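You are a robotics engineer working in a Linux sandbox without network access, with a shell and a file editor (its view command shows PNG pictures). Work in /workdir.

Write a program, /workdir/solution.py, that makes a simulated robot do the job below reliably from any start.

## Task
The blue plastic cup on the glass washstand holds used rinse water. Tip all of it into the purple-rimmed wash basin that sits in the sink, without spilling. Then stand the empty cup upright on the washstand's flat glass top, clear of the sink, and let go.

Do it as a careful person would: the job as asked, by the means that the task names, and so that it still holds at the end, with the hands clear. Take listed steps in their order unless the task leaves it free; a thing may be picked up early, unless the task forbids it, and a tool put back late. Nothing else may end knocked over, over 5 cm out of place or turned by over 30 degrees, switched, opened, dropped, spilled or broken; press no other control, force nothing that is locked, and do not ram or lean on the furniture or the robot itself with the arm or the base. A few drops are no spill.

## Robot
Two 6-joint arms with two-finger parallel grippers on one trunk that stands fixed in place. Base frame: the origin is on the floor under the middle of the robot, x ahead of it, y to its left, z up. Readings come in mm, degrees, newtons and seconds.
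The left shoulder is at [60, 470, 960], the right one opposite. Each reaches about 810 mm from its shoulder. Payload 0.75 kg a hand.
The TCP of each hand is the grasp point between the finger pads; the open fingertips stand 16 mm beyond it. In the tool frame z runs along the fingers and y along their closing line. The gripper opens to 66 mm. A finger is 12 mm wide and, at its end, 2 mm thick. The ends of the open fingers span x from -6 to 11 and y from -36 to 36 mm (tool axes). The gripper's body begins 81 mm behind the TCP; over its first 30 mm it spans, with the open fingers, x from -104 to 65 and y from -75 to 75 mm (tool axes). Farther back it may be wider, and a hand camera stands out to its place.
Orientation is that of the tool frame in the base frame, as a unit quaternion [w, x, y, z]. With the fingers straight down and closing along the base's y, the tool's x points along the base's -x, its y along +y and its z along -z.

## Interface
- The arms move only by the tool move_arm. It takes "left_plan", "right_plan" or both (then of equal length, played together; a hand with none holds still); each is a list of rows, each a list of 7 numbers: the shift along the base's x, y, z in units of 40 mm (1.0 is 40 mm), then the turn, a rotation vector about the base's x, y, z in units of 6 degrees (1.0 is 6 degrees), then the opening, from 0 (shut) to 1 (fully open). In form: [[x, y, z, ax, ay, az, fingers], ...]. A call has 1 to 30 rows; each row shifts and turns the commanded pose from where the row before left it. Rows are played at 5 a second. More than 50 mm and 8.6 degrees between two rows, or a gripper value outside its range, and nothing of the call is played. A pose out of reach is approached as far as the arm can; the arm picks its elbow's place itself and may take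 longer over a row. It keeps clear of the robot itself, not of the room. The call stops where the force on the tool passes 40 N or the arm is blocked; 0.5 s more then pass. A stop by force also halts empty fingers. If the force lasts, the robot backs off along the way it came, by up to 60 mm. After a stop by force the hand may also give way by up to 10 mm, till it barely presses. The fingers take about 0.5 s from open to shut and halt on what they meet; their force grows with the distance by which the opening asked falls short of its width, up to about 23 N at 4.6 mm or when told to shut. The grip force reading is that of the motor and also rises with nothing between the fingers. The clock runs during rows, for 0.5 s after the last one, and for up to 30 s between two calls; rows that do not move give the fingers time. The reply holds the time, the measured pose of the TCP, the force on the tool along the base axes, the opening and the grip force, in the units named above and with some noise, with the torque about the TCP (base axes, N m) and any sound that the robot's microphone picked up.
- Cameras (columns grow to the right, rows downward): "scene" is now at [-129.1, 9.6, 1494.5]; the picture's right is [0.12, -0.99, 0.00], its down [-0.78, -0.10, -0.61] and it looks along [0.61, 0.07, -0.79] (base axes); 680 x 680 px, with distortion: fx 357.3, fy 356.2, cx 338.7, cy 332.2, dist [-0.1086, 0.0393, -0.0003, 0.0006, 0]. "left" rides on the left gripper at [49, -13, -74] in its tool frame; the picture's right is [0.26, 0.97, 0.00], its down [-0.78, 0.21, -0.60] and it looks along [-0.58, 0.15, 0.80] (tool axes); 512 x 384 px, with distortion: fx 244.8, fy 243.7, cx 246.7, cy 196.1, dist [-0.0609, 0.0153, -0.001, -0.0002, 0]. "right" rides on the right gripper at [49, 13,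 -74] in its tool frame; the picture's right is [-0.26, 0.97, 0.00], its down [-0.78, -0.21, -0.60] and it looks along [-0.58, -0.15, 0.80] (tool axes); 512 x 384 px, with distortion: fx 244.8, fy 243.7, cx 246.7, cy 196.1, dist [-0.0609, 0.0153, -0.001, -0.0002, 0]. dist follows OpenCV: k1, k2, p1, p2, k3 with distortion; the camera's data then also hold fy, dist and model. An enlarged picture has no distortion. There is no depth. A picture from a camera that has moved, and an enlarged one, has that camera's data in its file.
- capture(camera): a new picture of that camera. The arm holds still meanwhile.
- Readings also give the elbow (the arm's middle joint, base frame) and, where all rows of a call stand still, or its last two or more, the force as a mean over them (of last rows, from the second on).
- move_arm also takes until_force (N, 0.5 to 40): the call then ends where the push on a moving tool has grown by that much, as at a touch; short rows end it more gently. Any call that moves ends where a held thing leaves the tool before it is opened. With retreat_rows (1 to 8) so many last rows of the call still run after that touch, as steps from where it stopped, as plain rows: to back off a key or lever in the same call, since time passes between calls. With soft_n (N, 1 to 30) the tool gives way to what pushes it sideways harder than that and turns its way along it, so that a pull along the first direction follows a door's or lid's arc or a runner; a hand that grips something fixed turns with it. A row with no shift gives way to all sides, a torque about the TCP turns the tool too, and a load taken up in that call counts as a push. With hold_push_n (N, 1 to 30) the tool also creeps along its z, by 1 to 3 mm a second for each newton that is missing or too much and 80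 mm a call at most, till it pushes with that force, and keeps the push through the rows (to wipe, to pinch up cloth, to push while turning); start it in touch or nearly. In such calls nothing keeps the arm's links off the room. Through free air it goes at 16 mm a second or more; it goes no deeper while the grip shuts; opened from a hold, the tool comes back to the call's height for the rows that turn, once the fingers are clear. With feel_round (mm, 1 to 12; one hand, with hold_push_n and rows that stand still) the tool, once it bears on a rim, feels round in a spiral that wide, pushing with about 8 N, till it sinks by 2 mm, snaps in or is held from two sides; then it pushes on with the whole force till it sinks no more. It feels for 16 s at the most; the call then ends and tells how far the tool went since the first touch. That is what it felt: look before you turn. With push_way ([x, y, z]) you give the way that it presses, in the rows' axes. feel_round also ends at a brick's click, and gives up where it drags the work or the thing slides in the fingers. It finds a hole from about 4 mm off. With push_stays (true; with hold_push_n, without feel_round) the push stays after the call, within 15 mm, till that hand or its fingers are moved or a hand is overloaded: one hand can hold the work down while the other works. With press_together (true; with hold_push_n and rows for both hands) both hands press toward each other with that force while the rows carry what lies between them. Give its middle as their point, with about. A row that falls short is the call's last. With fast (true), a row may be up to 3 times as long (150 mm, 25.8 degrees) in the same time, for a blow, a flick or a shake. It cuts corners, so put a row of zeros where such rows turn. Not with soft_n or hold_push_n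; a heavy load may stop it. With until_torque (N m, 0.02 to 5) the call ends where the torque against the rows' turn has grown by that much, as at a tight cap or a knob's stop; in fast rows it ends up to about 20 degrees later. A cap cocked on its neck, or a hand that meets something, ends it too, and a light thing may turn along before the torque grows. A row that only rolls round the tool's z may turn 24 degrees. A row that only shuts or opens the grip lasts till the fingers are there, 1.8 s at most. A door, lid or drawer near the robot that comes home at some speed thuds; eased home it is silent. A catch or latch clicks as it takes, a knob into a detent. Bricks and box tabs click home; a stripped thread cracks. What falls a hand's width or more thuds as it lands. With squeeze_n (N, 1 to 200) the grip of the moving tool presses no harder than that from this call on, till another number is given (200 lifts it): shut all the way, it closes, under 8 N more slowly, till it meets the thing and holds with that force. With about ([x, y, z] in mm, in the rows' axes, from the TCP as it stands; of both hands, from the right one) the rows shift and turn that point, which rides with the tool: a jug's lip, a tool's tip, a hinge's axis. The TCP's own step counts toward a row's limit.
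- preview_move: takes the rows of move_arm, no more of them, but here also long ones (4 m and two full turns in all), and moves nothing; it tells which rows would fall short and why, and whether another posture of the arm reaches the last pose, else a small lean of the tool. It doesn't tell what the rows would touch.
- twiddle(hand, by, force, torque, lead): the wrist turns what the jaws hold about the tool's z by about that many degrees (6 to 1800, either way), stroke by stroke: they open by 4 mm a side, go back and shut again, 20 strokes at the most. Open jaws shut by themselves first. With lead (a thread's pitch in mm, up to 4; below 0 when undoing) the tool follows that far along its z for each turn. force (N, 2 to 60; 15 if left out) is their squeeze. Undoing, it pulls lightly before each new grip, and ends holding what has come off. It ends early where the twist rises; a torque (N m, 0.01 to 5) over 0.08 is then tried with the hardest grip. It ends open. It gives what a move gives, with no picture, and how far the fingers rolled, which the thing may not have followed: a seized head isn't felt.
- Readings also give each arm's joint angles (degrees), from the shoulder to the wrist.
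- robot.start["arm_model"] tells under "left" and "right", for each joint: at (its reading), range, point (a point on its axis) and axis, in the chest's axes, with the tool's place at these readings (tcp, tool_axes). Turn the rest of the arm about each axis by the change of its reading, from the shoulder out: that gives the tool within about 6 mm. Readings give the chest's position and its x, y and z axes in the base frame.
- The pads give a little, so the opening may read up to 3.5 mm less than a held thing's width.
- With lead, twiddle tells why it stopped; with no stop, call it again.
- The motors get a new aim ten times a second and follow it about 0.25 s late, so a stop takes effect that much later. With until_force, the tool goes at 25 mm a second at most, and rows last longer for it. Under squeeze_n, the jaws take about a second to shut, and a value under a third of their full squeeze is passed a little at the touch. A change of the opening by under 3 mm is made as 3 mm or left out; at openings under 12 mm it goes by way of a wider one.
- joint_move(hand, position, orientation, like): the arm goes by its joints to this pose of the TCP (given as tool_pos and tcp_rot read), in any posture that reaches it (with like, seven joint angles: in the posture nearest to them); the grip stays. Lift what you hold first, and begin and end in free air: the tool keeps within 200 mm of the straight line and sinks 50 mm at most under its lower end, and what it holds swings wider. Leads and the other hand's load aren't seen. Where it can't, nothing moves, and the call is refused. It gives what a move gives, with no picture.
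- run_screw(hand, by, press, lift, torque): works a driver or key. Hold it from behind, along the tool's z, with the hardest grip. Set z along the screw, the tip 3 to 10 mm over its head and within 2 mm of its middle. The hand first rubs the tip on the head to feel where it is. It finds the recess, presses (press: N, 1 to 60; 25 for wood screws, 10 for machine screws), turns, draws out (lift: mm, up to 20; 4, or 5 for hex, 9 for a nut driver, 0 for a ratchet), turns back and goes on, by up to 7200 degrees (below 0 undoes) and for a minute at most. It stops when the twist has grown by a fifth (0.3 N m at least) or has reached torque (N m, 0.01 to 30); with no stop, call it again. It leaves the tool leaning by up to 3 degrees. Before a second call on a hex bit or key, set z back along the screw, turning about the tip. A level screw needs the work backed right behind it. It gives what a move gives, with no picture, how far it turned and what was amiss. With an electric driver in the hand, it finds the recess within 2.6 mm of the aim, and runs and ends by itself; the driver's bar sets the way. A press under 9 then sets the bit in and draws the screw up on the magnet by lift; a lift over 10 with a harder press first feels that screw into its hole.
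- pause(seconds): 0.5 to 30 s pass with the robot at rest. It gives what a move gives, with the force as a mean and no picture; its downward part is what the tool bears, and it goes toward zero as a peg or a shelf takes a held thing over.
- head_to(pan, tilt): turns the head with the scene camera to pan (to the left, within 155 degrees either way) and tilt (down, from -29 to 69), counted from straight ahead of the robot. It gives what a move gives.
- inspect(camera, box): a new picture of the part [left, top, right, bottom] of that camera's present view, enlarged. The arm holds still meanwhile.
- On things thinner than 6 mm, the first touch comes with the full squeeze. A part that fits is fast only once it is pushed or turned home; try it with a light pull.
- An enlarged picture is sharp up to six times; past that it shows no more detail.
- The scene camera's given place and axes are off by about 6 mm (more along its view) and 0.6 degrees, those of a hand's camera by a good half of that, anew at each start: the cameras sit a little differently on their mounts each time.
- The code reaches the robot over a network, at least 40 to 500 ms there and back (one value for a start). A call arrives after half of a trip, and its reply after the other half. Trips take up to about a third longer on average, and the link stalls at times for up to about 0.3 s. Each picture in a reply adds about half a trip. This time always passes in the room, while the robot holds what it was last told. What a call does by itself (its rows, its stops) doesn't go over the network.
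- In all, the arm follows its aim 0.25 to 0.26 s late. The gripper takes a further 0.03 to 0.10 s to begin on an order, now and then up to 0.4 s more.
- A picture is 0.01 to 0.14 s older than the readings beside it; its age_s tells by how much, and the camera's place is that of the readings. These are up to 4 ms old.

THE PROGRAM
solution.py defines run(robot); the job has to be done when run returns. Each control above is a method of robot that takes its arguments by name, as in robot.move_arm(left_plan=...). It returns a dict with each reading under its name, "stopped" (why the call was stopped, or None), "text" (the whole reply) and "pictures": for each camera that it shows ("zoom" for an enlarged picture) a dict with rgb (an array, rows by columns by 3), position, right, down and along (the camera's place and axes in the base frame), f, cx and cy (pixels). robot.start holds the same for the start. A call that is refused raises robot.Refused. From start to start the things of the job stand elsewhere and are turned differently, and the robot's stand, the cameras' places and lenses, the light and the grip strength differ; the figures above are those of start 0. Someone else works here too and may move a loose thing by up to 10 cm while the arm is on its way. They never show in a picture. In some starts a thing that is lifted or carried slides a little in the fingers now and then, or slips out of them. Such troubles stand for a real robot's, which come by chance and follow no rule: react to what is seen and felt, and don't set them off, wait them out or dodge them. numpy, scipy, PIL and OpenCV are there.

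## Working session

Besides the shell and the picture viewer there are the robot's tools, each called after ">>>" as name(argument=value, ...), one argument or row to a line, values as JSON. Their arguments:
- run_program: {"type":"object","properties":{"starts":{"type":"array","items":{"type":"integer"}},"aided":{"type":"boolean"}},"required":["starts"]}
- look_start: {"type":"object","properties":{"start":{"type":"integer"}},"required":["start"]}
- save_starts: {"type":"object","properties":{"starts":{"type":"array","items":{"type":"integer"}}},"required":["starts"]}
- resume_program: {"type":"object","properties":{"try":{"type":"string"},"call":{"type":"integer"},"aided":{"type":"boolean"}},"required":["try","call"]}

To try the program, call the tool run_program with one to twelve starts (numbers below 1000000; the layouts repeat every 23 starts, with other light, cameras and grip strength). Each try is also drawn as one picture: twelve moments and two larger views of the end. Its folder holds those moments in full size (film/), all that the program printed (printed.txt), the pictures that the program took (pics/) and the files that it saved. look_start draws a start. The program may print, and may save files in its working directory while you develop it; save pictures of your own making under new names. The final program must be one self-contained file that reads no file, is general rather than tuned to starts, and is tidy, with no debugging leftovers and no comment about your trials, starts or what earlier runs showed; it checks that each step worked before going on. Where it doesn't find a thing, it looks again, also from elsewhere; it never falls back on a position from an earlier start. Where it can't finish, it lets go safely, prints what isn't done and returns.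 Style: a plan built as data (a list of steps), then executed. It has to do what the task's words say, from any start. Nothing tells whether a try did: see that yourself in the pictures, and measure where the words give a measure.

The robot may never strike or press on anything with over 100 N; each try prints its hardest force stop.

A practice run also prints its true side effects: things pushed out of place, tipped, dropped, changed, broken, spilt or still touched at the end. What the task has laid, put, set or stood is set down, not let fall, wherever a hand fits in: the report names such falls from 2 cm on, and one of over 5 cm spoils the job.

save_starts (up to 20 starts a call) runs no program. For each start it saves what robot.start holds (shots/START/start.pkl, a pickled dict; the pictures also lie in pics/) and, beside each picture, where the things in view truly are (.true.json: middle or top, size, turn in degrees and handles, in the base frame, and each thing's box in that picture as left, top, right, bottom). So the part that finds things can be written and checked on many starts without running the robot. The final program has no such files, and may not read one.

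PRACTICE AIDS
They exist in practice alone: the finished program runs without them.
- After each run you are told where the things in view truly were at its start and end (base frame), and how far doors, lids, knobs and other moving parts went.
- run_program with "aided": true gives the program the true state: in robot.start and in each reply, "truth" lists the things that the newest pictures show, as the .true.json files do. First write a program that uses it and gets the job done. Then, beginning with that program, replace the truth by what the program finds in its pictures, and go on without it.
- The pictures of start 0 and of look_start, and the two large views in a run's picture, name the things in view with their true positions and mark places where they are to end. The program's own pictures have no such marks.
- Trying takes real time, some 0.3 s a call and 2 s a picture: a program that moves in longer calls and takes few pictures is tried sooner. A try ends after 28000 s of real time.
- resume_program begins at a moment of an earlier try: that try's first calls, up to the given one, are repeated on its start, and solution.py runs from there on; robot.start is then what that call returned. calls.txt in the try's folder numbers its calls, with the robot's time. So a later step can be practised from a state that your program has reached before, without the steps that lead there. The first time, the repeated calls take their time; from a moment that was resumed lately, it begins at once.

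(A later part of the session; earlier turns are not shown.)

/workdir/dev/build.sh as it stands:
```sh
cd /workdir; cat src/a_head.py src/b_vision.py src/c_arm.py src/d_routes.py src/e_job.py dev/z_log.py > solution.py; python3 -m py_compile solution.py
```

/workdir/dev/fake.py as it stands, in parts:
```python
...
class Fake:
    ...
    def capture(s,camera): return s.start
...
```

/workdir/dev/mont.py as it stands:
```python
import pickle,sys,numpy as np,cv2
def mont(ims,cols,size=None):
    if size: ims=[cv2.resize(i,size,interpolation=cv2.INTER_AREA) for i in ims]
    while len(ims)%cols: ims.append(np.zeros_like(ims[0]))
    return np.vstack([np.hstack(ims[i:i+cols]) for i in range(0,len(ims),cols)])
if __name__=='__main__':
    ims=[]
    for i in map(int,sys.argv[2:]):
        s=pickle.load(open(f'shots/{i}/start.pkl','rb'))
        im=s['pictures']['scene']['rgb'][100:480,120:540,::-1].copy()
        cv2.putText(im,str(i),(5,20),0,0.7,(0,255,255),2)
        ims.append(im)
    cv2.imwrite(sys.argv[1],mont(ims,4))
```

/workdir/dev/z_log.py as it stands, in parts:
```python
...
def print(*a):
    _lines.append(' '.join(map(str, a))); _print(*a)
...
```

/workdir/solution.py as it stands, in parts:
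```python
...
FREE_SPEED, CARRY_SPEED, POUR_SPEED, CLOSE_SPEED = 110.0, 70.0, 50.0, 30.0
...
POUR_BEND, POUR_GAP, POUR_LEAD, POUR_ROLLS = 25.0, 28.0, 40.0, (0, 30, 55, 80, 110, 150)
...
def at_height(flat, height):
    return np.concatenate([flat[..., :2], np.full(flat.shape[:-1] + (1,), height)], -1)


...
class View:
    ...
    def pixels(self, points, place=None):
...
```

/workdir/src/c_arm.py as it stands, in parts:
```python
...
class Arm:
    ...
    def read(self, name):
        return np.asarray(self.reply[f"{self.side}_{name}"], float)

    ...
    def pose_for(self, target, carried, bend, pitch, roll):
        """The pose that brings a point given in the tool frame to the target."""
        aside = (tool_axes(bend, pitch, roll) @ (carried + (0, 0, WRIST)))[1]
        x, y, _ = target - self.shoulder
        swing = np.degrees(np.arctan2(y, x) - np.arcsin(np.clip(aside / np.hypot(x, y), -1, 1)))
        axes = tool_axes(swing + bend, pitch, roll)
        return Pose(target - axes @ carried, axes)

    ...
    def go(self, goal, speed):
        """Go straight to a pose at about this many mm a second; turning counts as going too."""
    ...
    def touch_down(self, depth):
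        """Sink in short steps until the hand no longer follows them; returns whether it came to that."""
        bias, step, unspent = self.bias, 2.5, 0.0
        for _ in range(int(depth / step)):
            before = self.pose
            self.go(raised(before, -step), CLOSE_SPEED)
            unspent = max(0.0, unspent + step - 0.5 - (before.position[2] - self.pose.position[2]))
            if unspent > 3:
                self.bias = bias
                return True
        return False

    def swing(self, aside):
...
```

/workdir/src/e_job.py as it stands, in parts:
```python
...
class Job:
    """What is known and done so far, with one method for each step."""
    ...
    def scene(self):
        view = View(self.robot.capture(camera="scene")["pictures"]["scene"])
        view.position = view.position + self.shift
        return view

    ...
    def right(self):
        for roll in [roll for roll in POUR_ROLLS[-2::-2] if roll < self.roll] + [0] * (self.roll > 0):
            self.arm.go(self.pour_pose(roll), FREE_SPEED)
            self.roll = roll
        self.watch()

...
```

>>> run_program(
  starts=[101,102,105],
  aided=true,
)

```text
start 101: the program ran to its end; ended at 128 s after 63 calls; force stops 0; side effects: none; picture: runs/011_start101/film.png
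truly, at the start (base frame, mm): plastic cup middle [337.0, 326.0, 930.0], turned 41.0 degrees; purple-rimmed wash basin middle [486.0, 107.0, 846.0], turned -42.0 degrees; amber glass washstand middle [512.0, 113.0, 490.0], turned -45.0 degrees; wiping rag middle [507.0, 383.0, 896.0], its own corners [[447.0, 468.0, 881.0], [431.0, 391.0, 890.0], [551.0, 327.0, 887.0], [537.0, 367.0, 883.0]], 38% lying open; animal print curtain middle [590.0, 324.0, 1465.0], its own corners [[341.0, 540.0, 1137.0], [836.0, 89.0, 1131.0], [849.0, 62.0, 1800.0], [356.0, 554.0, 1800.0]], 5% lying open
truly, at the end (base frame, mm): plastic cup middle [359.0, 336.0, 930.0], turned 45.0 degrees; purple-rimmed wash basin middle [486.0, 107.0, 846.0], turned -42.0 degrees; amber glass washstand middle [512.0, 113.0, 490.0], turned -45.0 degrees; wiping rag middle [507.0, 383.0, 896.0], its own corners [[447.0, 468.0, 881.0], [431.0, 391.0, 890.0], [551.0, 327.0, 887.0], [537.0, 367.0, 883.0]], 38% lying open; animal print curtain middle [590.0, 324.0, 1465.0], its own corners [[341.0, 540.0, 1137.0], [836.0, 89.0, 1131.0], [849.0, 62.0, 1800.0], [356.0, 554.0, 1800.0]], 5% lying open
truly, parts that move: low wall tap lever turns from 0 (shut) to 80 (open) degrees: 0 at the start, 0 to 0 on the way, 0 at the end; mixer collar turns from -60 (shut) to 60 (open) degrees: 50.2 at the start, 50.2 to 50.2 on the way, 50.2 at the end; mixer lever turns from 0 (shut) to 28 (open) degrees: -0 at the start, -0 to -0 on the way, -0 at the end
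Done: the water is in the basin, and the empty cup stands on the glass.

start 102: the program ran to its end; ended at 107 s after 60 calls; force stops 0; side effects: none; picture: runs/011_start102/film.png
truly, at the start (base frame, mm): plastic cup middle [435.0, 303.0, 930.0], turned -127.0 degrees; purple-rimmed wash basin middle [522.0, 72.0, 846.0], turned -42.0 degrees; amber glass washstand middle [548.0, 77.0, 490.0], turned -45.0 degrees; wiping rag middle [542.0, 347.0, 896.0], its own corners [[482.0, 432.0, 881.0], [467.0, 356.0, 890.0], [586.0, 291.0, 887.0], [573.0, 332.0, 883.0]], 38% lying open; animal print curtain middle [625.0, 289.0, 1465.0], its own corners [[377.0, 504.0, 1137.0], [871.0, 53.0, 1131.0], [885.0, 26.0, 1800.0], [392.0, 519.0, 1800.0]], 5% lying open
truly, at the end (base frame, mm): plastic cup middle [418.0, 321.0, 930.0], turned -125.0 degrees; purple-rimmed wash basin middle [522.0, 72.0, 846.0], turned -42.0 degrees; amber glass washstand middle [548.0, 77.0, 490.0], turned -45.0 degrees; wiping rag middle [542.0, 347.0, 896.0], its own corners [[482.0, 432.0, 881.0], [467.0, 356.0, 890.0], [586.0, 291.0, 887.0], [573.0, 332.0, 883.0]], 38% lying open; animal print curtain middle [625.0, 289.0, 1465.0], its own corners [[377.0, 504.0, 1137.0], [871.0, 53.0, 1131.0], [885.0, 26.0, 1800.0], [392.0, 519.0, 1800.0]], 5% lying open
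truly, parts that move: mixer lever turns from 0 (shut) to 28 (open) degrees: -0 at the start, -0 to -0 on the way, -0 at the end; mixer collar turns from -60 (shut) to 60 (open) degrees: 50.2 at the start, 50.2 to 50.2 on the way, 50.2 at the end; low wall tap lever turns from 0 (shut) to 80 (open) degrees: 0 at the start, 0 to 0 on the way, 0 at the end
Done: the water is in the basin, and the empty cup stands on the glass.

start 105: the program ran to its end; ended at 136 s after 67 calls; force stops 0; side effects: none; picture: runs/011_start105/film.png
truly, at the start (base frame, mm): plastic cup middle [416.0, 322.0, 930.0], turned 126.0 degrees; purple-rimmed wash basin middle [522.0, 72.0, 846.0], turned -42.0 degrees; amber glass washstand middle [548.0, 77.0, 490.0], turned -45.0 degrees; wiping rag middle [542.0, 347.0, 896.0], its own corners [[482.0, 432.0, 881.0], [467.0, 356.0, 890.0], [586.0, 291.0, 887.0], [573.0, 332.0, 883.0]], 38% lying open; animal print curtain middle [625.0, 289.0, 1465.0], its own corners [[377.0, 504.0, 1137.0], [871.0, 53.0, 1131.0], [885.0, 26.0, 1800.0], [392.0, 519.0, 1800.0]], 5% lying open
truly, at the end (base frame, mm): plastic cup middle [417.0, 321.0, 930.0], turned 125.0 degrees; purple-rimmed wash basin middle [522.0, 72.0, 846.0], turned -42.0 degrees; amber glass washstand middle [548.0, 77.0, 490.0], turned -45.0 degrees; wiping rag middle [542.0, 347.0, 896.0], its own corners [[482.0, 432.0, 881.0], [467.0, 356.0, 890.0], [586.0, 291.0, 887.0], [573.0, 332.0, 883.0]], 38% lying open; animal print curtain middle [625.0, 289.0, 1465.0], its own corners [[377.0, 504.0, 1137.0], [871.0, 53.0, 1131.0], [885.0, 26.0, 1800.0], [392.0, 519.0, 1800.0]], 5% lying open
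truly, parts that move: mixer lever turns from 0 (shut) to 28 (open) degrees: -0 at the start, -0 to -0 on the way, -0 at the end; mixer collar turns from -60 (shut) to 60 (open) degrees: 50.2 at the start, 50.2 to 50.2 on the way, 50.2 at the end; low wall tap lever turns from 0 (shut) to 80 (open) degrees: 0 at the start, 0 to 0 on the way, 0 at the end
Done: the water is in the basin, and the empty cup stands on the glass.
```

```bash
cd /workdir; cat > dev/brief.py <<'EOF'
import sys, re, ast
for run in sys.argv[1:]:
    print('==', run)
    out = []
    for l in open(f'/workdir/runs/{run}/debug.txt'):
        l = l.rstrip()
        if l.strip().startswith('note '):
            d = ast.literal_eval(l.strip()[5:].replace('-inf', '-9e9'))
            f = lambda v: '[' + ' '.join(f'{x:.0f}' if abs(x) > 30 else f'{x:.1f}' for x in v) + ']' if isinstance(v, list) else (v if isinstance(v, str) else f'{v:.2f}')
            if 'agreed' in d: out[-1] += f" ag{d['agreed']:.2f} lk{d['likeness']:.2f} tool{f(d['foot'])}"
            elif 'up' in d:
                import math
                out[-1] += f" cup{f(d['cup'])} tilt {math.degrees(math.acos(max(-1, min(1, d['up'][2])))):.0f}"
            elif 'missed' in d: out[-1] += f" at{f(d['at'])} miss{f(d['missed'])}"
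            elif 'belief' in d: out[-1] += f" cost {d['cost']:.1f} {f(d['belief'])}"
            else: out.append('      ' + ' '.join(f'{k}={f(v)}' for k, v in d.items()))
        else:
            m = re.match(r'\s+\[(\d+)\] t=(\S+) rows=(\d+) .*open=(\S+) grip=(\S+)(.*)', l)
            out.append(f'[{m[1]}] t={m[2]} r{m[3]} o{m[4]} {m[6].strip()}' if m else l.strip().replace("capture {'camera': ", '').replace("'", '').replace('}', ''))
    print('\n'.join(out))
EOF
python3 dev/brief.py 011_start102
```

```text
== 011_start102
[1] scene [([435.0, 303.0, 930.0], 0)]
      side=left bend=-22.00 merit=36.53 cup=[429 298 880] own=[-231 100 880]
[2] t=4.3 r15 o66.0  at[383 334 1031] miss[-2.4 1.8 0.8]
[3] scene [([435.0, 303.0, 930.0], 0)]
[4] left [([435.0, 303.0, 930.0], 0)] ag0.95 lk0.86 tool[17.9 25.5 161] cost 2.6 [2.7 0.4 -0.4 -5.9 1.1 -2.7 433 307]
[5] t=8.0 r11 o66.0  at[389 340 1030] miss[-0.8 -0.4 0.4]
[6] left [([435.0, 303.0, 930.0], 0)] ag0.91 lk0.86 tool[89 -1.1 136] cost 0.6 [3.0 0.6 -0.9 -6.5 1.7 -1.7 433 307]
      shift=[3.7 8.8 0.0] seen=1.00
[7] t=11.0 r10 o66.0  at[388 341 951] miss[0.1 0.3 -0.3]
[8] left [([435.0, 303.0, 930.0], 0)] ag0.88 lk0.86 tool[22.7 -1.1 90] cost 0.8 [3.2 0.5 -0.9 -6.7 1.9 -1.3 433 306]
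[9] t=13.6 r9 o66.0  at[406 327 935] miss[0.1 -0.3 -0.1]
[10] left [([435.0, 303.0, 930.0], 0)] ag0.84 lk0.85 tool[22.7 0.3 62] cost 0.5 [3.3 0.4 -0.9 -6.8 1.9 -1.1 433 306]
[11] t=15.8 r7 o66.0  at[416 319 926] miss[-0.6 0.3 0.2]
[12] left [([435.0, 303.0, 930.0], 0)] ag0.92 lk0.83 tool[22.4 0.3 45] cost 0.6 [3.3 0.5 -0.9 -6.9 2.0 -0.9 433 306]
[13] t=18.0 r6 o66.0  at[425 312 917] miss[-0.8 -0.5 -0.0]
[14] left [([435.0, 303.0, 930.0], 0)] ag0.92 lk0.82 tool[22.8 0.6 31] cost 0.5 [3.4 0.6 -1.0 -7.0 2.1 -0.7 434 306]
[15] t=20.0 r6 o66.0  at[435 307 909] miss[0.8 1.0 -0.6]
[16] left [([435.0, 303.0, 930.0], 0)] ag0.90 lk0.80 tool[22.5 -0.8 17.6] cost 0.3 [3.4 0.7 -1.1 -7.1 2.2 -0.6 434 306]
[17] t=22.4 r7 o60.2 
[18] left [([435.0, 304.0, 930.0], 0)] ag0.90 lk0.78 tool[22.8 -0.1 17.1] cup[435 306 931] tilt 0
[19] t=25.0 r9 o60.2  at[434 305 976] miss[-1.1 -1.0 -3.2]
[20] left [([435.0, 303.0, 997.0], 0)] ag0.87 lk0.75 tool[22.4 0.0 17.9] cup[434 305 997] tilt 0
[21] scene [([435.0, 303.0, 998.0], 0)]
      pour=22.00 way=-1.00 extra=0.00 cross=22.00 z=979.00 basin=[518 78 895]
[22] t=30.4 r21 o60.2  at[519 79 979] miss[0.4 1.1 -0.2]
[23] left [([515.0, 76.0, 1002.0], 0)] ag0.79 lk0.80 tool[22.6 -0.3 17.7] cup[519 79 1000] tilt 0
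[24] t=35.0 r19 o60.2  at[487 46 968] miss[1.0 -0.0 -2.2]
[25] left [([489.0, 50.0, 989.0], 24)] ag0.92 lk0.71 tool[22.3 -0.3 18.2] cup[493 52 987] tilt 24
[26] t=39.2 r17 o60.2  at[467 20.6 974] miss[0.1 0.9 1.5]
[27] left [([472.0, 30.0, 991.0], 44)] ag0.97 lk0.76 tool[22.2 -0.2 18.4] cup[477 31 989] tilt 45
[28] t=43.5 r17 o60.1  at[459 -3.9 972] miss[-0.4 -0.2 1.0]
[29] left [([465.0, 10.0, 982.0], 65)] ag0.90 lk0.77 tool[22.4 -0.1 17.9] cup[470 11.8 981] tilt 65
[30] t=48.5 r21 o59.7  at[470 -22.8 972] miss[-0.5 -0.8 1.2]
[31] left [([474.0, -6.0, 974.0], 89)] ag0.85 lk0.87 tool[22.4 0.4 18.9] cup[480 -4.5 972] tilt 89
[32] t=54.7 r27 o59.7  at[519 -19.4 1002] miss[2.5 1.7 -1.2]
[33] left [([514.0, -3.0, 994.0], 115)] ag0.90 lk0.77 tool[22.6 0.1 17.5] cup[519 0.1 993] tilt 115
[34] pause {seconds: 3 [([514.0, -3.0, 995.0], 115)]
[35] left [([514.0, -3.0, 995.0], 115)] ag0.92 lk0.77 tool[22.6 0.1 17.5] cup[519 0.1 993] tilt 115
[36] t=62.2 r14 o59.7  at[468 -23.8 971] miss[-2.0 -1.9 0.0]
[37] t=66.4 r18 o59.7  at[467 19.9 973] miss[0.7 0.5 0.6]
[38] t=70.3 r17 o59.7  at[519 78 961] miss[0.4 0.1 0.7]
[39] t=71.7 r4 o59.7  at[517 77 960] miss[-1.1 -0.9 -0.5]
[40] left [([514.0, 74.0, 984.0], 0)] ag0.95 lk0.76 tool[22.3 -0.1 18.0] cup[518 77 981] tilt 0
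[41] scene [([514.0, 74.0, 984.0], 0)]
      merit=50.72 cross=22.00 bend=-22.00 foot=[417 325 880] own=[-254 102 880] tried=6.00
[42] t=73.9 r5 o59.7  at[517 78 978] miss[0.0 0.3 -0.9]
[43] t=79.1 r23 o59.7  at[416 325 982] miss[-0.9 -0.4 2.8]
[44] left [([417.0, 323.0, 1003.0], 0)] ag0.85 lk0.72 tool[22.3 -0.0 17.8] cup[416 325 1003] tilt 0
[45] t=81.3 r7 o59.7  at[418 326 937] miss[0.9 1.1 0.6]
[46] left [([419.0, 325.0, 958.0], 0)] ag0.87 lk0.80 tool[22.6 -0.1 17.3] cup[418 326 959] tilt 0
[47] t=83.8 r8 o59.7  at[417 324 919] miss[-0.5 -1.1 0.2]
[48] t=85.2 r4 o59.7  at[415 323 914] miss[-1.6 -0.9 -1.7]
[49] t=86.6 r4 o59.7  at[417 323 914] miss[1.3 0.5 1.6]
[50] t=88.0 r4 o59.7  at[417 324 910] miss[0.6 0.7 -0.7]
[51] t=89.3 r4 o59.7  at[418 324 909] miss[0.3 0.1 1.2]
[52] t=90.7 r4 o59.8  at[418 324 909] miss[0.5 -0.3 2.4]
[53] t=92.1 r4 o59.8  at[419 324 909] miss[0.5 -0.0 2.4]
[54] left [([418.0, 322.0, 930.0], 0)] ag0.90 lk0.80 tool[22.8 0.1 17.2] cup[419 324 930] tilt 0
      touched=1.00 foot=[419 324 880] lean=0.27
[55] t=94.9 r7 o66.0 
[56] left [([418.0, 321.0, 930.0], 0)] ag0.96 lk0.81 tool[17.4 0.4 14.9] cost 0.2 [3.5 0.8 -1.1 -7.2 2.3 -0.5 418 324]
[57] t=98.9 r16 o66.0  at[371 358 948] miss[0.3 0.4 -0.3]
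[58] t=101.5 r10 o66.0  at[370 357 1029] miss[-1.0 -0.5 -1.5]
[59] scene [([418.0, 321.0, 930.0], 0)]
      final=[416 325 880] spare=33.92
[60] t=106.6 r20 o66.0  at[299 333 1180] miss[0.9 -0.4 1.4]
Done: the water is in the basin, and the empty cup stands on the glass.
```

```bash
cd /workdir; python3 dev/brief.py 011_start105 | cut -c1-170
```

```text
== 011_start105
[1] scene [([416.0, 322.0, 930.0], 0)]
      side=left bend=22.00 merit=39.90 cup=[403 304 880] own=[-255 103 880]
[2] t=4.0 r11 o66.1  at[347 318 1032] miss[-2.4 1.8 2.3]
[3] scene [([416.0, 322.0, 930.0], 0)]
[4] left [([416.0, 322.0, 930.0], 0)] ag0.86 lk0.81 tool[16.7 11.6 165] cost 0.9 [-1.8 -0.0 -0.1 2.2 -0.1 1.3 408 315]
[5] t=8.6 r11 o66.1  at[354 325 1030] miss[0.2 -0.4 -0.4]
[6] left [([416.0, 322.0, 930.0], 0)] ag0.78 lk0.84 tool[87 9.8 136] cost 1.6 [-2.9 0.1 -0.1 4.0 -0.1 -2.1 410 316]
      shift=[6.5 12.5 0.0] seen=1.00
[7] t=12.2 r10 o66.1  at[355 326 952] miss[-0.1 -1.0 0.7]
[8] left [([416.0, 322.0, 930.0], 0)] ag0.85 lk0.89 tool[21.1 1.5 90] cost 0.8 [-3.0 -0.2 0.1 4.2 -0.4 -1.9 410 316]
[9] t=15.7 r9 o66.1  at[377 323 936] miss[-0.4 1.5 0.5]
[10] left [([416.0, 322.0, 930.0], 0)] ag0.88 lk0.86 tool[22.5 -1.5 63] cost 0.2 [-3.1 -0.2 0.2 4.3 -0.4 -2.0 411 316]
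[11] t=17.9 r4 o66.1  at[377 321 938] miss[0.5 -1.2 1.5]
[12] left [([416.0, 322.0, 930.0], 0)] ag0.85 lk0.86 tool[24.2 1.4 63] cost 0.1 [-3.1 -0.3 0.3 4.3 -0.4 -2.0 411 316]
[13] t=20.3 r4 o66.1  at[377 322 938] miss[0.1 0.0 0.0]
[14] left [([416.0, 322.0, 930.0], 0)] ag0.88 lk0.85 tool[24.6 -0.3 63] cost 0.1 [-3.1 -0.3 0.3 4.3 -0.4 -2.0 411 316]
[15] t=23.1 r7 o66.1  at[389 319 924] miss[-0.9 -0.5 -2.1]
[16] left [([416.0, 322.0, 930.0], 0)] ag0.91 lk0.83 tool[21.0 0.6 44] cost 0.1 [-3.1 -0.3 0.3 4.4 -0.3 -2.1 411 316]
[17] t=25.8 r6 o66.1  at[400 318 917] miss[-0.9 0.6 -0.2]
[18] left [([416.0, 322.0, 930.0], 0)] ag0.94 lk0.79 tool[21.8 -0.2 32] cost 0.0 [-3.1 -0.2 0.3 4.4 -0.3 -2.1 411 316]
[19] t=28.5 r6 o66.1  at[412 316 910] miss[0.9 0.9 0.6]
[20] left [([416.0, 322.0, 930.0], 0)] ag0.94 lk0.83 tool[23.5 -1.2 17.5] cost 0.0 [-3.1 -0.2 0.2 4.4 -0.3 -2.1 411 316]
[21] t=31.0 r4 o66.1  at[411 315 909] miss[-0.1 -0.8 -0.5]
[22] left [([416.0, 322.0, 930.0], 0)] ag0.94 lk0.84 tool[22.7 0.9 17.5] cost 0.0 [-3.1 -0.2 0.2 4.4 -0.3 -2.1 411 316]
[23] t=34.0 r7 o59.5 
[24] left [([416.0, 320.0, 930.0], 0)] ag0.93 lk0.80 tool[22.9 -0.4 17.5] cup[411 314 930] tilt 0
[25] t=37.4 r9 o59.5  at[412 314 976] miss[0.8 -0.5 -3.3]
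[26] left [([417.0, 320.0, 998.0], 0)] ag0.86 lk0.82 tool[22.5 -0.1 18.4] cup[412 314 997] tilt 0
[27] scene [([417.0, 320.0, 998.0], 0)]
      pour=22.00 way=-1.00 extra=0.00 cross=21.00 z=1029.00 basin=[512 74 895]
[28] t=41.1 r8 o59.5  at[412 314 1030] miss[-0.1 0.0 0.6]
[29] t=46.5 r23 o59.5  at[511 75 1028] miss[-1.2 0.3 -0.7]
[30] left [([523.0, 84.0, 1049.0], 1)] ag0.81 lk0.80 tool[23.1 -0.4 17.4] cup[511 75 1049] tilt 0
[31] t=51.9 r19 o59.5  at[480 44 970] miss[0.5 1.0 -0.2]
[32] left [([498.0, 58.0, 989.0], 24)] ag0.86 lk0.76 tool[22.7 -0.7 18.1] cup[485 50 989] tilt 24
[33] t=56.8 r17 o59.5  at[461 17.1 972] miss[0.5 0.8 -0.2]
[34] left [([484.0, 36.0, 987.0], 45)] ag0.98 lk0.78 tool[22.7 -0.7 18.3] cup[470 27.8 987] tilt 45
[35] t=61.7 r17 o59.5  at[453 -7.9 972] miss[0.8 -1.2 1.7]
[36] left [([479.0, 15.0, 981.0], 65)] ag0.95 lk0.79 tool[22.9 -0.6 17.9] cup[464 7.4 982] tilt 65
[37] t=67.3 r20 o59.1  at[463 -25.3 973] miss[-0.0 -0.1 1.9]
[38] left [([487.0, 2.0, 973.0], 89)] ag0.81 lk0.86 tool[23.0 -0.3 18.8] cup[473 -7.5 974] tilt 89
[39] t=74.1 r27 o59.1  at[508 -25.3 1002] miss[-0.1 -0.3 -0.1]
[40] left [([523.0, 3.0, 993.0], 115)] ag0.88 lk0.75 tool[22.9 -0.3 17.1] cup[509 -5.5 994] tilt 115
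[41] pause {seconds: 3 [([524.0, 3.0, 993.0], 115)]
[42] left [([524.0, 3.0, 993.0], 115)] ag0.90 lk0.75 tool[22.8 -0.3 17.1] cup[509 -5.4 994] tilt 115
[43] t=83.0 r14 o59.1  at[463 -25.3 968] miss[-0.1 0.4 -3.0]
[44] t=87.4 r18 o59.1  at[461 16.0 971] miss[0.4 0.3 -0.5]
[45] t=91.7 r17 o59.1  at[513 74 963] miss[-0.0 -0.3 2.6]
[46] t=93.3 r4 o59.1  at[512 74 959] miss[-0.9 0.2 -1.3]
[47] left [([524.0, 83.0, 980.0], 0)] ag0.83 lk0.79 tool[22.7 -0.5 18.1] cup[512 74 980] tilt 0
[48] scene [([524.0, 83.0, 979.0], 0)]
      merit=51.92 cross=21.00 bend=22.00 foot=[410 315 880] own=[-254 102 880] tried=6.00
[49] t=97.4 r9 o59.1  at[512 73 1029] miss[0.4 -1.0 0.3]
[50] t=102.9 r23 o59.1  at[409 317 1030] miss[-0.1 1.1 0.6]
[51] left [([414.0, 322.0, 1052.0], 1)] ag0.74 lk0.77 tool[23.3 -0.7 16.8] cup[408 316 1051] tilt 0
[52] t=106.6 r11 o59.1  at[410 317 938] miss[-0.8 1.3 1.7]
[53] left [([414.0, 323.0, 959.0], 0)] ag0.93 lk0.83 tool[23.1 -0.4 17.0] cup[409 317 960] tilt 0
[54] t=109.5 r7 o59.1  at[410 314 920] miss[-0.5 -2.0 0.9]
[55] t=111.2 r4 o59.1  at[410 313 917] miss[0.3 -0.3 0.1]
[56] t=112.9 r4 o59.1  at[411 313 914] miss[0.6 -0.2 -0.2]
[57] t=114.5 r4 o59.1  at[411 314 911] miss[-0.0 0.3 -0.6]
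[58] t=116.2 r4 o59.1  at[411 314 909] miss[0.1 -0.1 0.4]
[59] t=117.9 r4 o59.1  at[411 314 909] miss[0.5 0.3 2.6]
[60] t=119.5 r4 o59.1  at[412 313 909] miss[0.8 -0.5 2.0]
[61] left [([417.0, 319.0, 930.0], 0)] ag0.98 lk0.80 tool[23.2 -0.4 17.0] cup[411 313 930] tilt 0
      touched=1.00 foot=[412 313 880] lean=0.31
[62] t=123.1 r7 o66.1 
[63] left [([417.0, 321.0, 930.0], 0)] ag0.96 lk0.81 tool[17.8 0.5 15.8] cost 0.0 [-3.2 -0.1 0.2 4.4 -0.3 -2.1 412 314]
[64] t=127.7 r16 o66.1  at[354 325 946] miss[0.1 0.7 -1.8]
[65] t=130.5 r10 o66.1  at[355 324 1030] miss[0.6 -0.8 -0.3]
[66] scene [([417.0, 321.0, 930.0], 0)]
      final=[412 317 880] spare=33.34
[67] t=135.5 r17 o66.1  at[352 379 1151] miss[0.1 -1.2 3.7]
Done: the water is in the basin, and the empty cup stands on the glass.
```

```bash
cd /workdir; cat dev/show.py; ls runs/011_start102/pics/*.png | xargs -n1 basename | tr '\n' ' '
```

```text
import sys,cv2,glob,numpy as np
sys.path.insert(0,'dev')
from mont import mont
def show(files,cols=3,out='out/a.png',size=(512,384),gain=1.0):
    ims=[]
    for f in files:
        im=cv2.imread(f); s=min(size[0]/im.shape[1],size[1]/im.shape[0])
        im=cv2.resize(im,None,fx=s,fy=s,interpolation=cv2.INTER_AREA)
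        im=cv2.copyMakeBorder(im,0,size[1]-im.shape[0],0,size[0]-im.shape[1],0)
        if gain!=1: im=(255*(im/255.)**(1/gain)).astype(np.uint8)
        cv2.putText(im,f.split('/')[-1][:-4],(4,16),0,0.5,(0,255,255),1)
        ims.append(im)
    cv2.imwrite(out,mont(ims,cols))
if __name__=='__main__':
    show(sys.argv[4:],int(sys.argv[1]),size=tuple(map(int,sys.argv[2].split('x'))),gain=float(sys.argv[3]))
000_left.png 000_right.png 000_scene.png 001_scene.png 003_scene.png 004_left.png 006_left.png 009_left.png 011_left.png 013_left.png 016_left.png 018_left.png 020_left.png 023_left.png 024_scene.png 027_left.png 029_left.png 032_left.png 034_left.png 037_left.png 040_left.png 042_left.png 049_left.png 050_scene.png 054_left.png 056_left.png 066_left.png 068_left.png 072_scene.png 
```

```bash
cd /workdir; P=runs/011_start102/pics; python3 dev/show.py 4 400x300 1.3 $P/004_left.png $P/006_left.png $P/020_left.png $P/027_left.png $P/029_left.png $P/032_left.png $P/034_left.png $P/037_left.png $P/040_left.png $P/042_left.png $P/049_left.png $P/068_left.png
```

```text
(no output)
```

View /workdir/out/a.png

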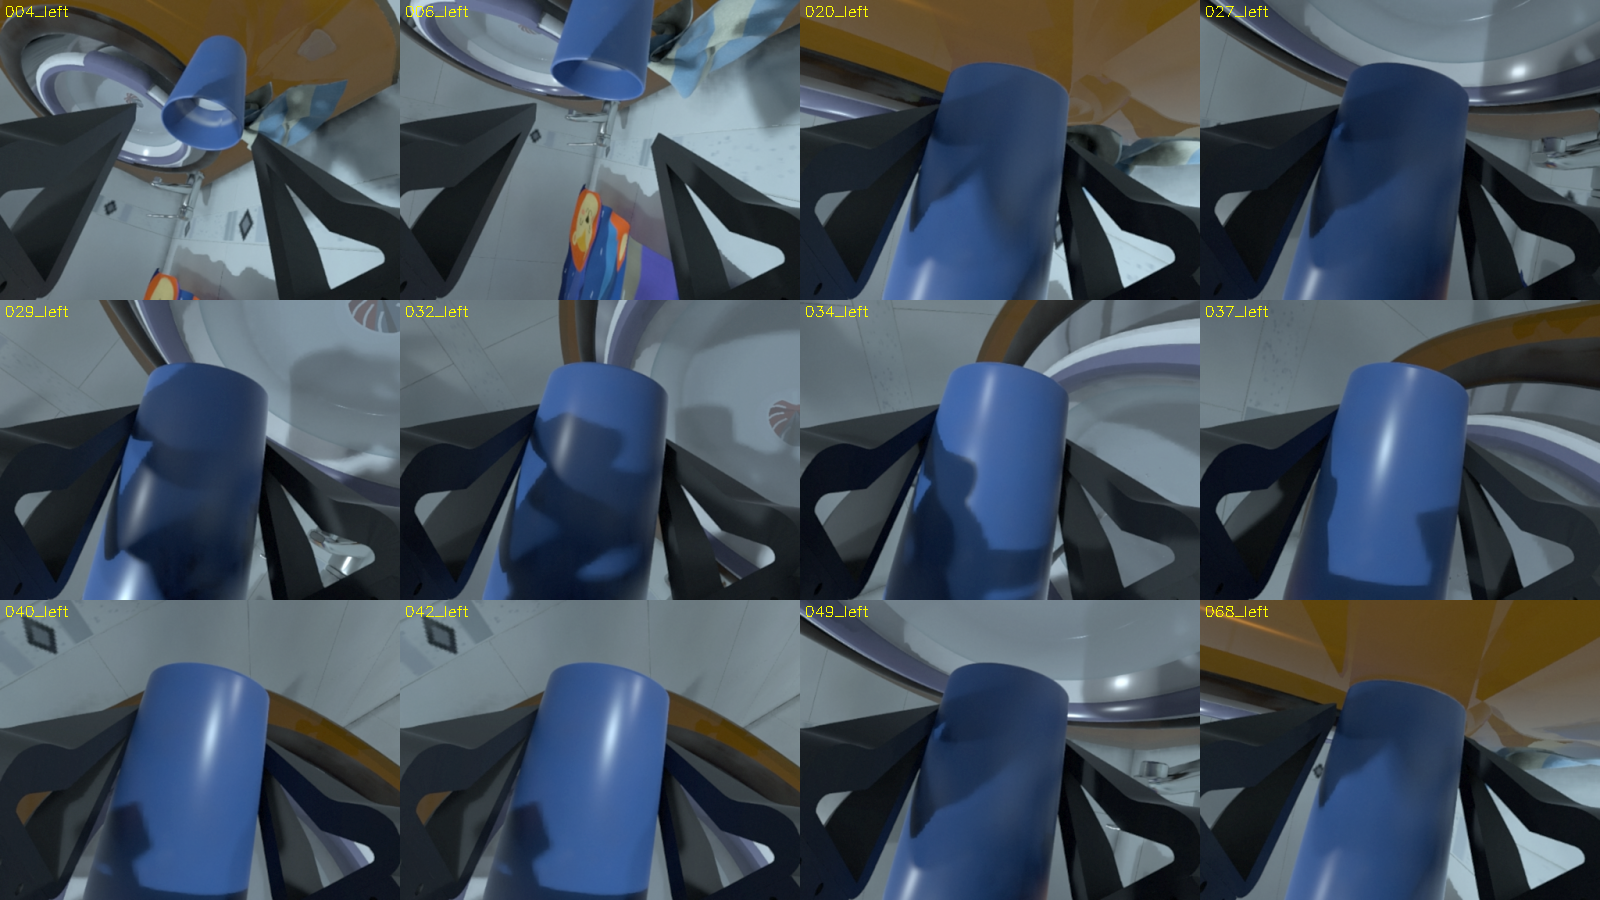

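```bash
cd /workdir; python3 - <<'EOF'
def sub(path, old, new):
    s = open(path).read()
    assert s.count(old) == 1, (path, old)
    open(path, 'w').write(s.replace(old, new))
sub('/workdir/src/c_arm.py', '''                self.bias = bias
                return True
''', '''                self.bias = bias
                self.go(self.pose, CLOSE_SPEED)
                return True
''')
sub('/workdir/src/c_arm.py', '''"""Sink in short steps until the hand no longer follows them; returns whether it came to that."""''',
 '''"""Sink in short steps until the hand no longer follows, then ease off; False if it meets nothing."""''')
sub('/workdir/src/e_job.py', '''        for roll in [roll for roll in POUR_ROLLS[-2::-2] if roll < self.roll] + [0] * (self.roll > 0):
''', '''        for roll in [roll for roll in POUR_ROLLS[::2][::-1] if roll < self.roll]:
''')
EOF
cat > dev/z_peek.py <<'EOF'


def _peek(job, name):
    arm = job.arm
    back = arm.pose
    pose = arm.pose_for(at_height(job.foot, 1120.0), arm.told_mount[0], job.bend, 58, 0)
    arm.go(pose, FREE_SPEED)
    a = job.robot.capture(camera=arm.side)["pictures"][arm.side]["rgb"]
    v = job.scene()
    c = v.pixels(job.room.basin)
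    b = job.robot.inspect(camera="scene", box=[int(c[0] - 85), int(c[1] - 75), int(c[0] + 85), int(c[1] + 95)])["pictures"]["zoom"]["rgb"]
    cv2.imwrite(f'peek_{name}.png', np.hstack([a[:, 64:448], cv2.resize(b, (384, 384), interpolation=cv2.INTER_AREA)])[..., ::-1])
    arm.go(back, FREE_SPEED)
_close_in, _check = Job.close_in, Job.check
def _a(self): _peek(self, 'before'); _close_in(self)
def _b(self): _check(self); _peek(self, 'after')
Job.close_in, Job.check = _a, _b
EOF
sh dev/build.sh; cat dev/z_peek.py >> solution.py; python3 -m py_compile solution.py
```

```text
(no output)
```

>>> run_program(
  starts=[106,107,108,122],
)

```text
start 106: the program ran to its end; ended at 121 s after 72 calls; force stops 0; side effects: none; picture: runs/012_start106/film.png
truly, at the start (base frame, mm): plastic cup middle [370.0, 276.0, 930.0], turned 139.0 degrees; purple-rimmed wash basin middle [522.0, 72.0, 846.0], turned -42.0 degrees; amber glass washstand middle [548.0, 77.0, 490.0], turned -45.0 degrees; wiping rag middle [542.0, 347.0, 896.0], its own corners [[482.0, 432.0, 881.0], [467.0, 356.0, 890.0], [586.0, 291.0, 887.0], [573.0, 332.0, 883.0]], 38% lying open; animal print curtain middle [625.0, 289.0, 1465.0], its own corners [[377.0, 504.0, 1137.0], [871.0, 53.0, 1131.0], [885.0, 26.0, 1800.0], [392.0, 519.0, 1800.0]], 5% lying open
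truly, at the end (base frame, mm): plastic cup middle [400.0, 314.0, 930.0], turned 144.0 degrees; purple-rimmed wash basin middle [522.0, 72.0, 846.0], turned -42.0 degrees; amber glass washstand middle [548.0, 77.0, 490.0], turned -45.0 degrees; wiping rag middle [542.0, 347.0, 896.0], its own corners [[482.0, 432.0, 881.0], [467.0, 356.0, 890.0], [586.0, 291.0, 887.0], [573.0, 332.0, 883.0]], 38% lying open; animal print curtain middle [625.0, 289.0, 1465.0], its own corners [[377.0, 504.0, 1137.0], [871.0, 53.0, 1131.0], [885.0, 26.0, 1800.0], [392.0, 519.0, 1800.0]], 5% lying open
truly, parts that move: mixer lever turns from 0 (shut) to 28 (open) degrees: -0 at the start, -0 to -0 on the way, -0 at the end; mixer collar turns from -60 (shut) to 60 (open) degrees: 50.2 at the start, 50.2 to 50.2 on the way, 50.2 at the end; low wall tap lever turns from 0 (shut) to 80 (open) degrees: 0 at the start, 0 to 0 on the way, 0 at the end
Done: the water is in the basin, and the empty cup stands on the glass.

start 107: the program ran to its end; ended at 121 s after 71 calls; force stops 0; side effects: none; picture: runs/012_start107/film.png
truly, at the start (base frame, mm): plastic cup middle [345.0, 318.0, 930.0], turned -64.0 degrees; purple-rimmed wash basin middle [486.0, 107.0, 846.0], turned -42.0 degrees; amber glass washstand middle [512.0, 113.0, 490.0], turned -45.0 degrees; wiping rag middle [507.0, 383.0, 896.0], its own corners [[447.0, 468.0, 881.0], [431.0, 391.0, 890.0], [551.0, 327.0, 887.0], [537.0, 367.0, 883.0]], 38% lying open; animal print curtain middle [590.0, 324.0, 1465.0], its own corners [[341.0, 540.0, 1137.0], [836.0, 89.0, 1131.0], [849.0, 62.0, 1800.0], [356.0, 554.0, 1800.0]], 5% lying open
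truly, at the end (base frame, mm): plastic cup middle [366.0, 352.0, 930.0], turned -58.0 degrees; purple-rimmed wash basin middle [486.0, 107.0, 846.0], turned -42.0 degrees; amber glass washstand middle [512.0, 113.0, 490.0], turned -45.0 degrees; wiping rag middle [507.0, 383.0, 896.0], its own corners [[447.0, 468.0, 881.0], [431.0, 391.0, 890.0], [551.0, 327.0, 887.0], [537.0, 367.0, 883.0]], 38% lying open; animal print curtain middle [590.0, 324.0, 1465.0], its own corners [[341.0, 540.0, 1137.0], [836.0, 89.0, 1131.0], [849.0, 62.0, 1800.0], [356.0, 554.0, 1800.0]], 5% lying open
truly, parts that move: mixer lever turns from 0 (shut) to 28 (open) degrees: -0 at the start, -0 to -0 on the way, -0 at the end; mixer collar turns from -60 (shut) to 60 (open) degrees: 50.2 at the start, 50.2 to 50.2 on the way, 50.2 at the end; low wall tap lever turns from 0 (shut) to 80 (open) degrees: 0 at the start, 0 to 0 on the way, 0 at the end
Done: the water is in the basin, and the empty cup stands on the glass.

start 108: the program ran to its end; ended at 121 s after 74 calls; force stops 0; side effects: none; picture: runs/012_start108/film.png
truly, at the start (base frame, mm): plastic cup middle [358.0, 315.0, 930.0], turned 51.0 degrees; purple-rimmed wash basin middle [486.0, 107.0, 846.0], turned -42.0 degrees; amber glass washstand middle [512.0, 113.0, 490.0], turned -45.0 degrees; wiping rag middle [507.0, 383.0, 896.0], its own corners [[447.0, 468.0, 881.0], [431.0, 391.0, 890.0], [551.0, 327.0, 887.0], [537.0, 367.0, 883.0]], 38% lying open
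truly, at the end (base frame, mm): plastic cup middle [358.0, 342.0, 930.0], turned 56.0 degrees; purple-rimmed wash basin middle [486.0, 107.0, 846.0], turned -42.0 degrees; amber glass washstand middle [512.0, 113.0, 490.0], turned -45.0 degrees; wiping rag middle [507.0, 383.0, 896.0], its own corners [[447.0, 468.0, 881.0], [431.0, 391.0, 890.0], [551.0, 327.0, 887.0], [537.0, 367.0, 883.0]], 38% lying open
truly, parts that move: mixer lever turns from 0 (shut) to 28 (open) degrees: -0 at the start, -0 to -0 on the way, -0 at the end; mixer collar turns from -60 (shut) to 60 (open) degrees: 50.2 at the start, 50.2 to 50.2 on the way, 50.2 at the end; low wall tap lever turns from 0 (shut) to 80 (open) degrees: 0 at the start, 0 to 0 on the way, 0 at the end
Done: the water is in the basin, and the empty cup stands on the glass.

start 122: the program ran to its end; ended at 172 s after 84 calls; force stops 0; side effects: none; picture: runs/012_start122/film.png
truly, at the start (base frame, mm): plastic cup middle [481.0, -4.0, 930.0], turned 98.0 degrees; purple-rimmed wash basin middle [420.0, -268.0, 846.0], turned -87.0 degrees; amber glass washstand middle [442.0, -283.0, 490.0], turned -90.0 degrees; mixer lever middle [626.0, -380.0, 998.0], turned to -0.0 degrees (shut 0.0, open 28.0); mixer collar middle [636.0, -375.0, 979.0], turned to 50.2 degrees (shut -60.0, open 60.0); wiping rag middle [629.0, -88.0, 896.0], its own corners [[647.0, 14.0, 881.0], [581.0, -29.0, 890.0], [620.0, -159.0, 887.0], [640.0, -121.0, 883.0]], 38% lying open
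truly, at the end (base frame, mm): plastic cup middle [490.0, -17.0, 930.0], turned 88.0 degrees; purple-rimmed wash basin middle [420.0, -268.0, 846.0], turned -87.0 degrees; amber glass washstand middle [442.0, -283.0, 490.0], turned -90.0 degrees; mixer lever middle [626.0, -380.0, 998.0], turned to -0.0 degrees (shut 0.0, open 28.0); mixer collar middle [636.0, -375.0, 979.0], turned to 50.2 degrees (shut -60.0, open 60.0); wiping rag middle [629.0, -88.0, 896.0], its own corners [[647.0, 14.0, 881.0], [581.0, -29.0, 890.0], [620.0, -159.0, 887.0], [640.0, -121.0, 883.0]], 38% lying open
truly, parts that move: mixer lever turns from 0 (shut) to 28 (open) degrees: -0 at the start, -0 to -0 on the way, -0 at the end; mixer collar turns from -60 (shut) to 60 (open) degrees: 50.2 at the start, 50.2 to 50.2 on the way, 50.2 at the end; low wall tap lever turns from 0 (shut) to 80 (open) degrees: 0 at the start, 0 to 0 on the way, 0 at the end
Could not put the fingers round the cup: the arm did not get there (out of reach).
Done: the water is in the basin, and the empty cup stands on the glass.
```

```bash
cd /workdir; python3 - <<'EOF'
import cv2, numpy as np
rows = [np.hstack([cv2.imread(f'runs/012_start{k}/peek_{n}.png') for n in ('before', 'after')]) for k in (106, 107, 108, 122)]
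cv2.imwrite('out/a.png', cv2.resize(np.vstack(rows), None, fx=0.9, fy=0.9, interpolation=cv2.INTER_AREA))
EOF
python3 dev/brief.py 012_start122 | head -50 | cut -c1-170; grep -n "q=" runs/012_start122/debug.txt | head -14 | cut -c1-170
```

```text
== 012_start122
[1] scene
      side=right bend=-22.00 merit=39.90 cup=[487 -9.4 880] own=[-275 69 880]
[2] t=5.0 r16 o66.0  at[440 -39 1034] miss[0.5 -1.4 3.6]
[3] scene
[4] right ag0.80 lk0.76 tool[18.4 10.8 160] cost 2.9 [-1.5 0.2 -0.9 2.1 2.2 -0.7 477 -11.8]
[5] t=9.7 r11 o66.0  at[427 -42 1029] miss[-2.5 -1.3 -0.8]
[6] right ag0.80 lk0.88 tool[82 -10.3 145] cost 3.3 [-0.5 -0.1 -0.4 0.5 1.4 0.4 480 -9.4]
      shift=[-5.2 0.1 0.0] seen=1.00
[7] t=15.5 r20 o66.0  at[524 -25.2 1051] miss[-37 -38 -32]
[8] right
[9] scene
[10] inspect {camera: scene, box: [229, 218, 399, 388]
[11] t=18.2 r21 o66.0 
Could not put the fingers round the cup: the arm did not get there (out of reach).
[12] scene
      side=right bend=-22.00 merit=39.90 cup=[482 -9.3 880] own=[-275 69 880]
[13] t=22.6 r13 o66.0  at[430 -41 1057] miss[-4.4 -3.8 27.4]
[14] scene
[15] right ag0.90 lk0.84 tool[31 2.5 185] cost 0.8 [-0.5 -0.1 -0.3 0.2 1.5 0.3 478 -9.2]
[16] t=26.9 r10 o66.0  at[432 -39 1030] miss[0.7 -1.2 0.0]
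[17] right ag0.87 lk0.88 tool[84 -1.3 138] cost 0.5 [-0.3 -0.2 -0.2 -0.1 1.4 0.6 480 -9.6]
      shift=[-1.6 -0.6 0.0] seen=1.00
[18] t=32.0 r18 o66.0  at[523 -24.1 1062] miss[-36 -37 -21.5]
[19] right
[20] scene
[21] inspect {camera: scene, box: [229, 218, 399, 388]
[22] t=38.9 r22 o66.0  at[432 -38 1026] miss[0.9 -0.4 -4.4]
[23] t=41.5 r9 o66.0  at[434 -38 950] miss[0.6 0.2 -1.8]
[24] right ag0.98 lk0.85 tool[20.2 -1.7 87] cost 0.4 [-0.2 -0.2 -0.0 -0.2 1.2 0.4 480 -9.6]
[25] t=44.7 r8 o66.0  at[451 -28.4 937] miss[-0.3 -0.6 0.8]
[26] right ag0.95 lk0.83 tool[22.9 0.3 63] cost 0.1 [-0.2 -0.3 0.0 -0.2 1.2 0.4 481 -9.6]
[27] t=47.6 r7 o66.0  at[463 -20.8 926] miss[0.2 -0.2 0.6]
[28] right ag0.88 lk0.77 tool[23.5 0.5 45] cost 0.0 [-0.2 -0.3 0.1 -0.2 1.2 0.4 481 -9.6]
[29] t=50.3 r6 o66.0  at[472 -13.6 917] miss[0.4 1.2 -0.4]
[30] right ag0.93 lk0.77 tool[22.9 -1.1 29.6] cost 0.0 [-0.2 -0.3 0.1 -0.2 1.2 0.4 481 -9.6]
[31] t=52.7 r4 o66.0  at[473 -14.9 916] miss[-0.1 -0.7 -0.0]
[32] right ag0.89 lk0.77 tool[22.6 0.9 29.6] cost 0.0 [-0.2 -0.2 0.1 -0.2 1.2 0.4 481 -9.6]
[33] t=55.5 r6 o66.0  at[480 -10.7 909] miss[-1.0 -1.1 0.1]
[34] right ag0.89 lk0.76 tool[22.1 0.3 19.2] cost 0.0 [-0.2 -0.3 0.1 -0.2 1.2 0.4 481 -9.7]
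[35] t=58.5 r7 o60.4 
[36] right ag0.95 lk0.76 tool[23.2 0.1 18.8] cup[481 -9.0 930] tilt 0
[37] t=61.9 r9 o60.4  at[479 -7.6 975] miss[-1.4 1.7 -4.4]
[38] right ag1.00 lk0.75 tool[23.3 0.1 18.6] cup[479 -7.2 995] tilt 0
[39] scene
      pour=22.00 way=1.00 extra=0.00 cross=21.00 z=1029.00 basin=[420 -279 895]
[40] t=65.8 r8 o60.4  at[480 -7.5 1030] miss[1.3 0.1 0.8]
[41] t=71.4 r24 o60.4  at[420 -279 1031] miss[-0.6 0.5 2.0]
[42] right ag0.83 lk0.58 tool[23.3 -0.1 19.0] cup[420 -279 1051] tilt 0
[43] t=76.8 r19 o60.4  at[397 -243 971] miss[0.2 -1.8 -0.3]
3:    [2] t=5.0 rows=16 pos=[440.4, -38.8, 1033.6] q=[51.5, 28.1, 0.0, 58.7, -9.0, 69.4, 21.9] F=[-13.9, -16.3, -6.9] open=66.0 grip=0.0  
9:    [5] t=9.7 rows=11 pos=[415.8, -29.5, 1031.0] q=[57.6, 13.7, 0.0, 93.3, -42.2, 28.6, 52.7] F=[9.8, 13.8, 0.4] open=66.0 grip=0.0  
15:    [7] t=15.5 rows=20 pos=[524.1, -19.1, 1050.7] q=[47.8, 51.3, 0.0, 15.4, -11.9, 83.1, 19.6] F=[-3.5, -4.9, -0.7] open=66.0 grip=0.2  
20:    [11] t=18.2 rows=21 pos=[524.1, -18.3, 1052.5] q=[47.8, 51.5, 0.0, 14.7, -11.8, 83.2, 19.5] F=[-0.6, -1.4, -4.9] open=66.0 grip=0.1  
24:    [13] t=22.6 rows=13 pos=[429.6, -35.9, 1056.7] q=[52.9, 25.1, 0.0, 59.9, -10.2, 68.4, 23.0] F=[14.9, 19.3, 7.4] open=66.0 grip=0.1  
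30:    [16] t=26.9 rows=10 pos=[427.4, -32.0, 1029.4] q=[56.4, 14.9, 0.0, 91.2, -39.5, 29.7, 50.1] F=[10.1, 15.3, 0.5] open=66.0 grip=0.0  
36:    [18] t=32.0 rows=18 pos=[523.4, -17.9, 1060.5] q=[47.8, 51.1, 0.0, 14.3, -11.5, 83.2, 19.4] F=[-4.3, -3.2, 2.0] open=66.0 grip=0.1  
41:    [22] t=38.9 rows=22 pos=[428.3, -32.4, 1024.9] q=[56.3, 15.4, 0.0, 91.3, -40.1, 29.9, 50.9] F=[11.2, 15.7, 0.4] open=66.0 grip=0.0  
43:    [23] t=41.5 rows=9 pos=[429.0, -32.4, 947.5] q=[56.0, 21.0, 0.0, 98.6, -59.9, 20.6, 72.8] F=[-1.0, 2.1, 5.1] open=66.0 grip=0.0  
48:    [25] t=44.7 rows=8 pos=[447.5, -23.2, 935.1] q=[54.8, 25.2, 0.0, 94.4, -59.4, 20.2, 72.4] F=[-8.9, -10.6, 3.5] open=66.0 grip=0.0  
53:    [27] t=47.6 rows=7 pos=[459.8, -15.7, 924.4] q=[54.1, 28.4, 0.0, 91.3, -59.3, 19.5, 72.0] F=[-5.9, -7.7, 4.2] open=66.0 grip=0.1  
58:    [29] t=50.3 rows=6 pos=[469.1, -8.4, 914.8] q=[53.7, 31.2, 0.0, 88.5, -59.3, 19.2, 71.8] F=[-8.7, -13.3, 3.0] open=66.0 grip=0.1  
63:    [31] t=52.7 rows=4 pos=[469.8, -9.8, 914.7] q=[53.7, 31.2, 0.0, 88.5, -59.3, 19.7, 71.9] F=[4.1, 4.4, -1.7] open=66.0 grip=0.1  
68:    [33] t=55.5 rows=6 pos=[476.6, -5.4, 907.9] q=[53.3, 33.0, 0.0, 86.4, -57.7, 19.3, 70.0] F=[-10.1, -11.0, 4.2] open=66.0 grip=0.0  
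```

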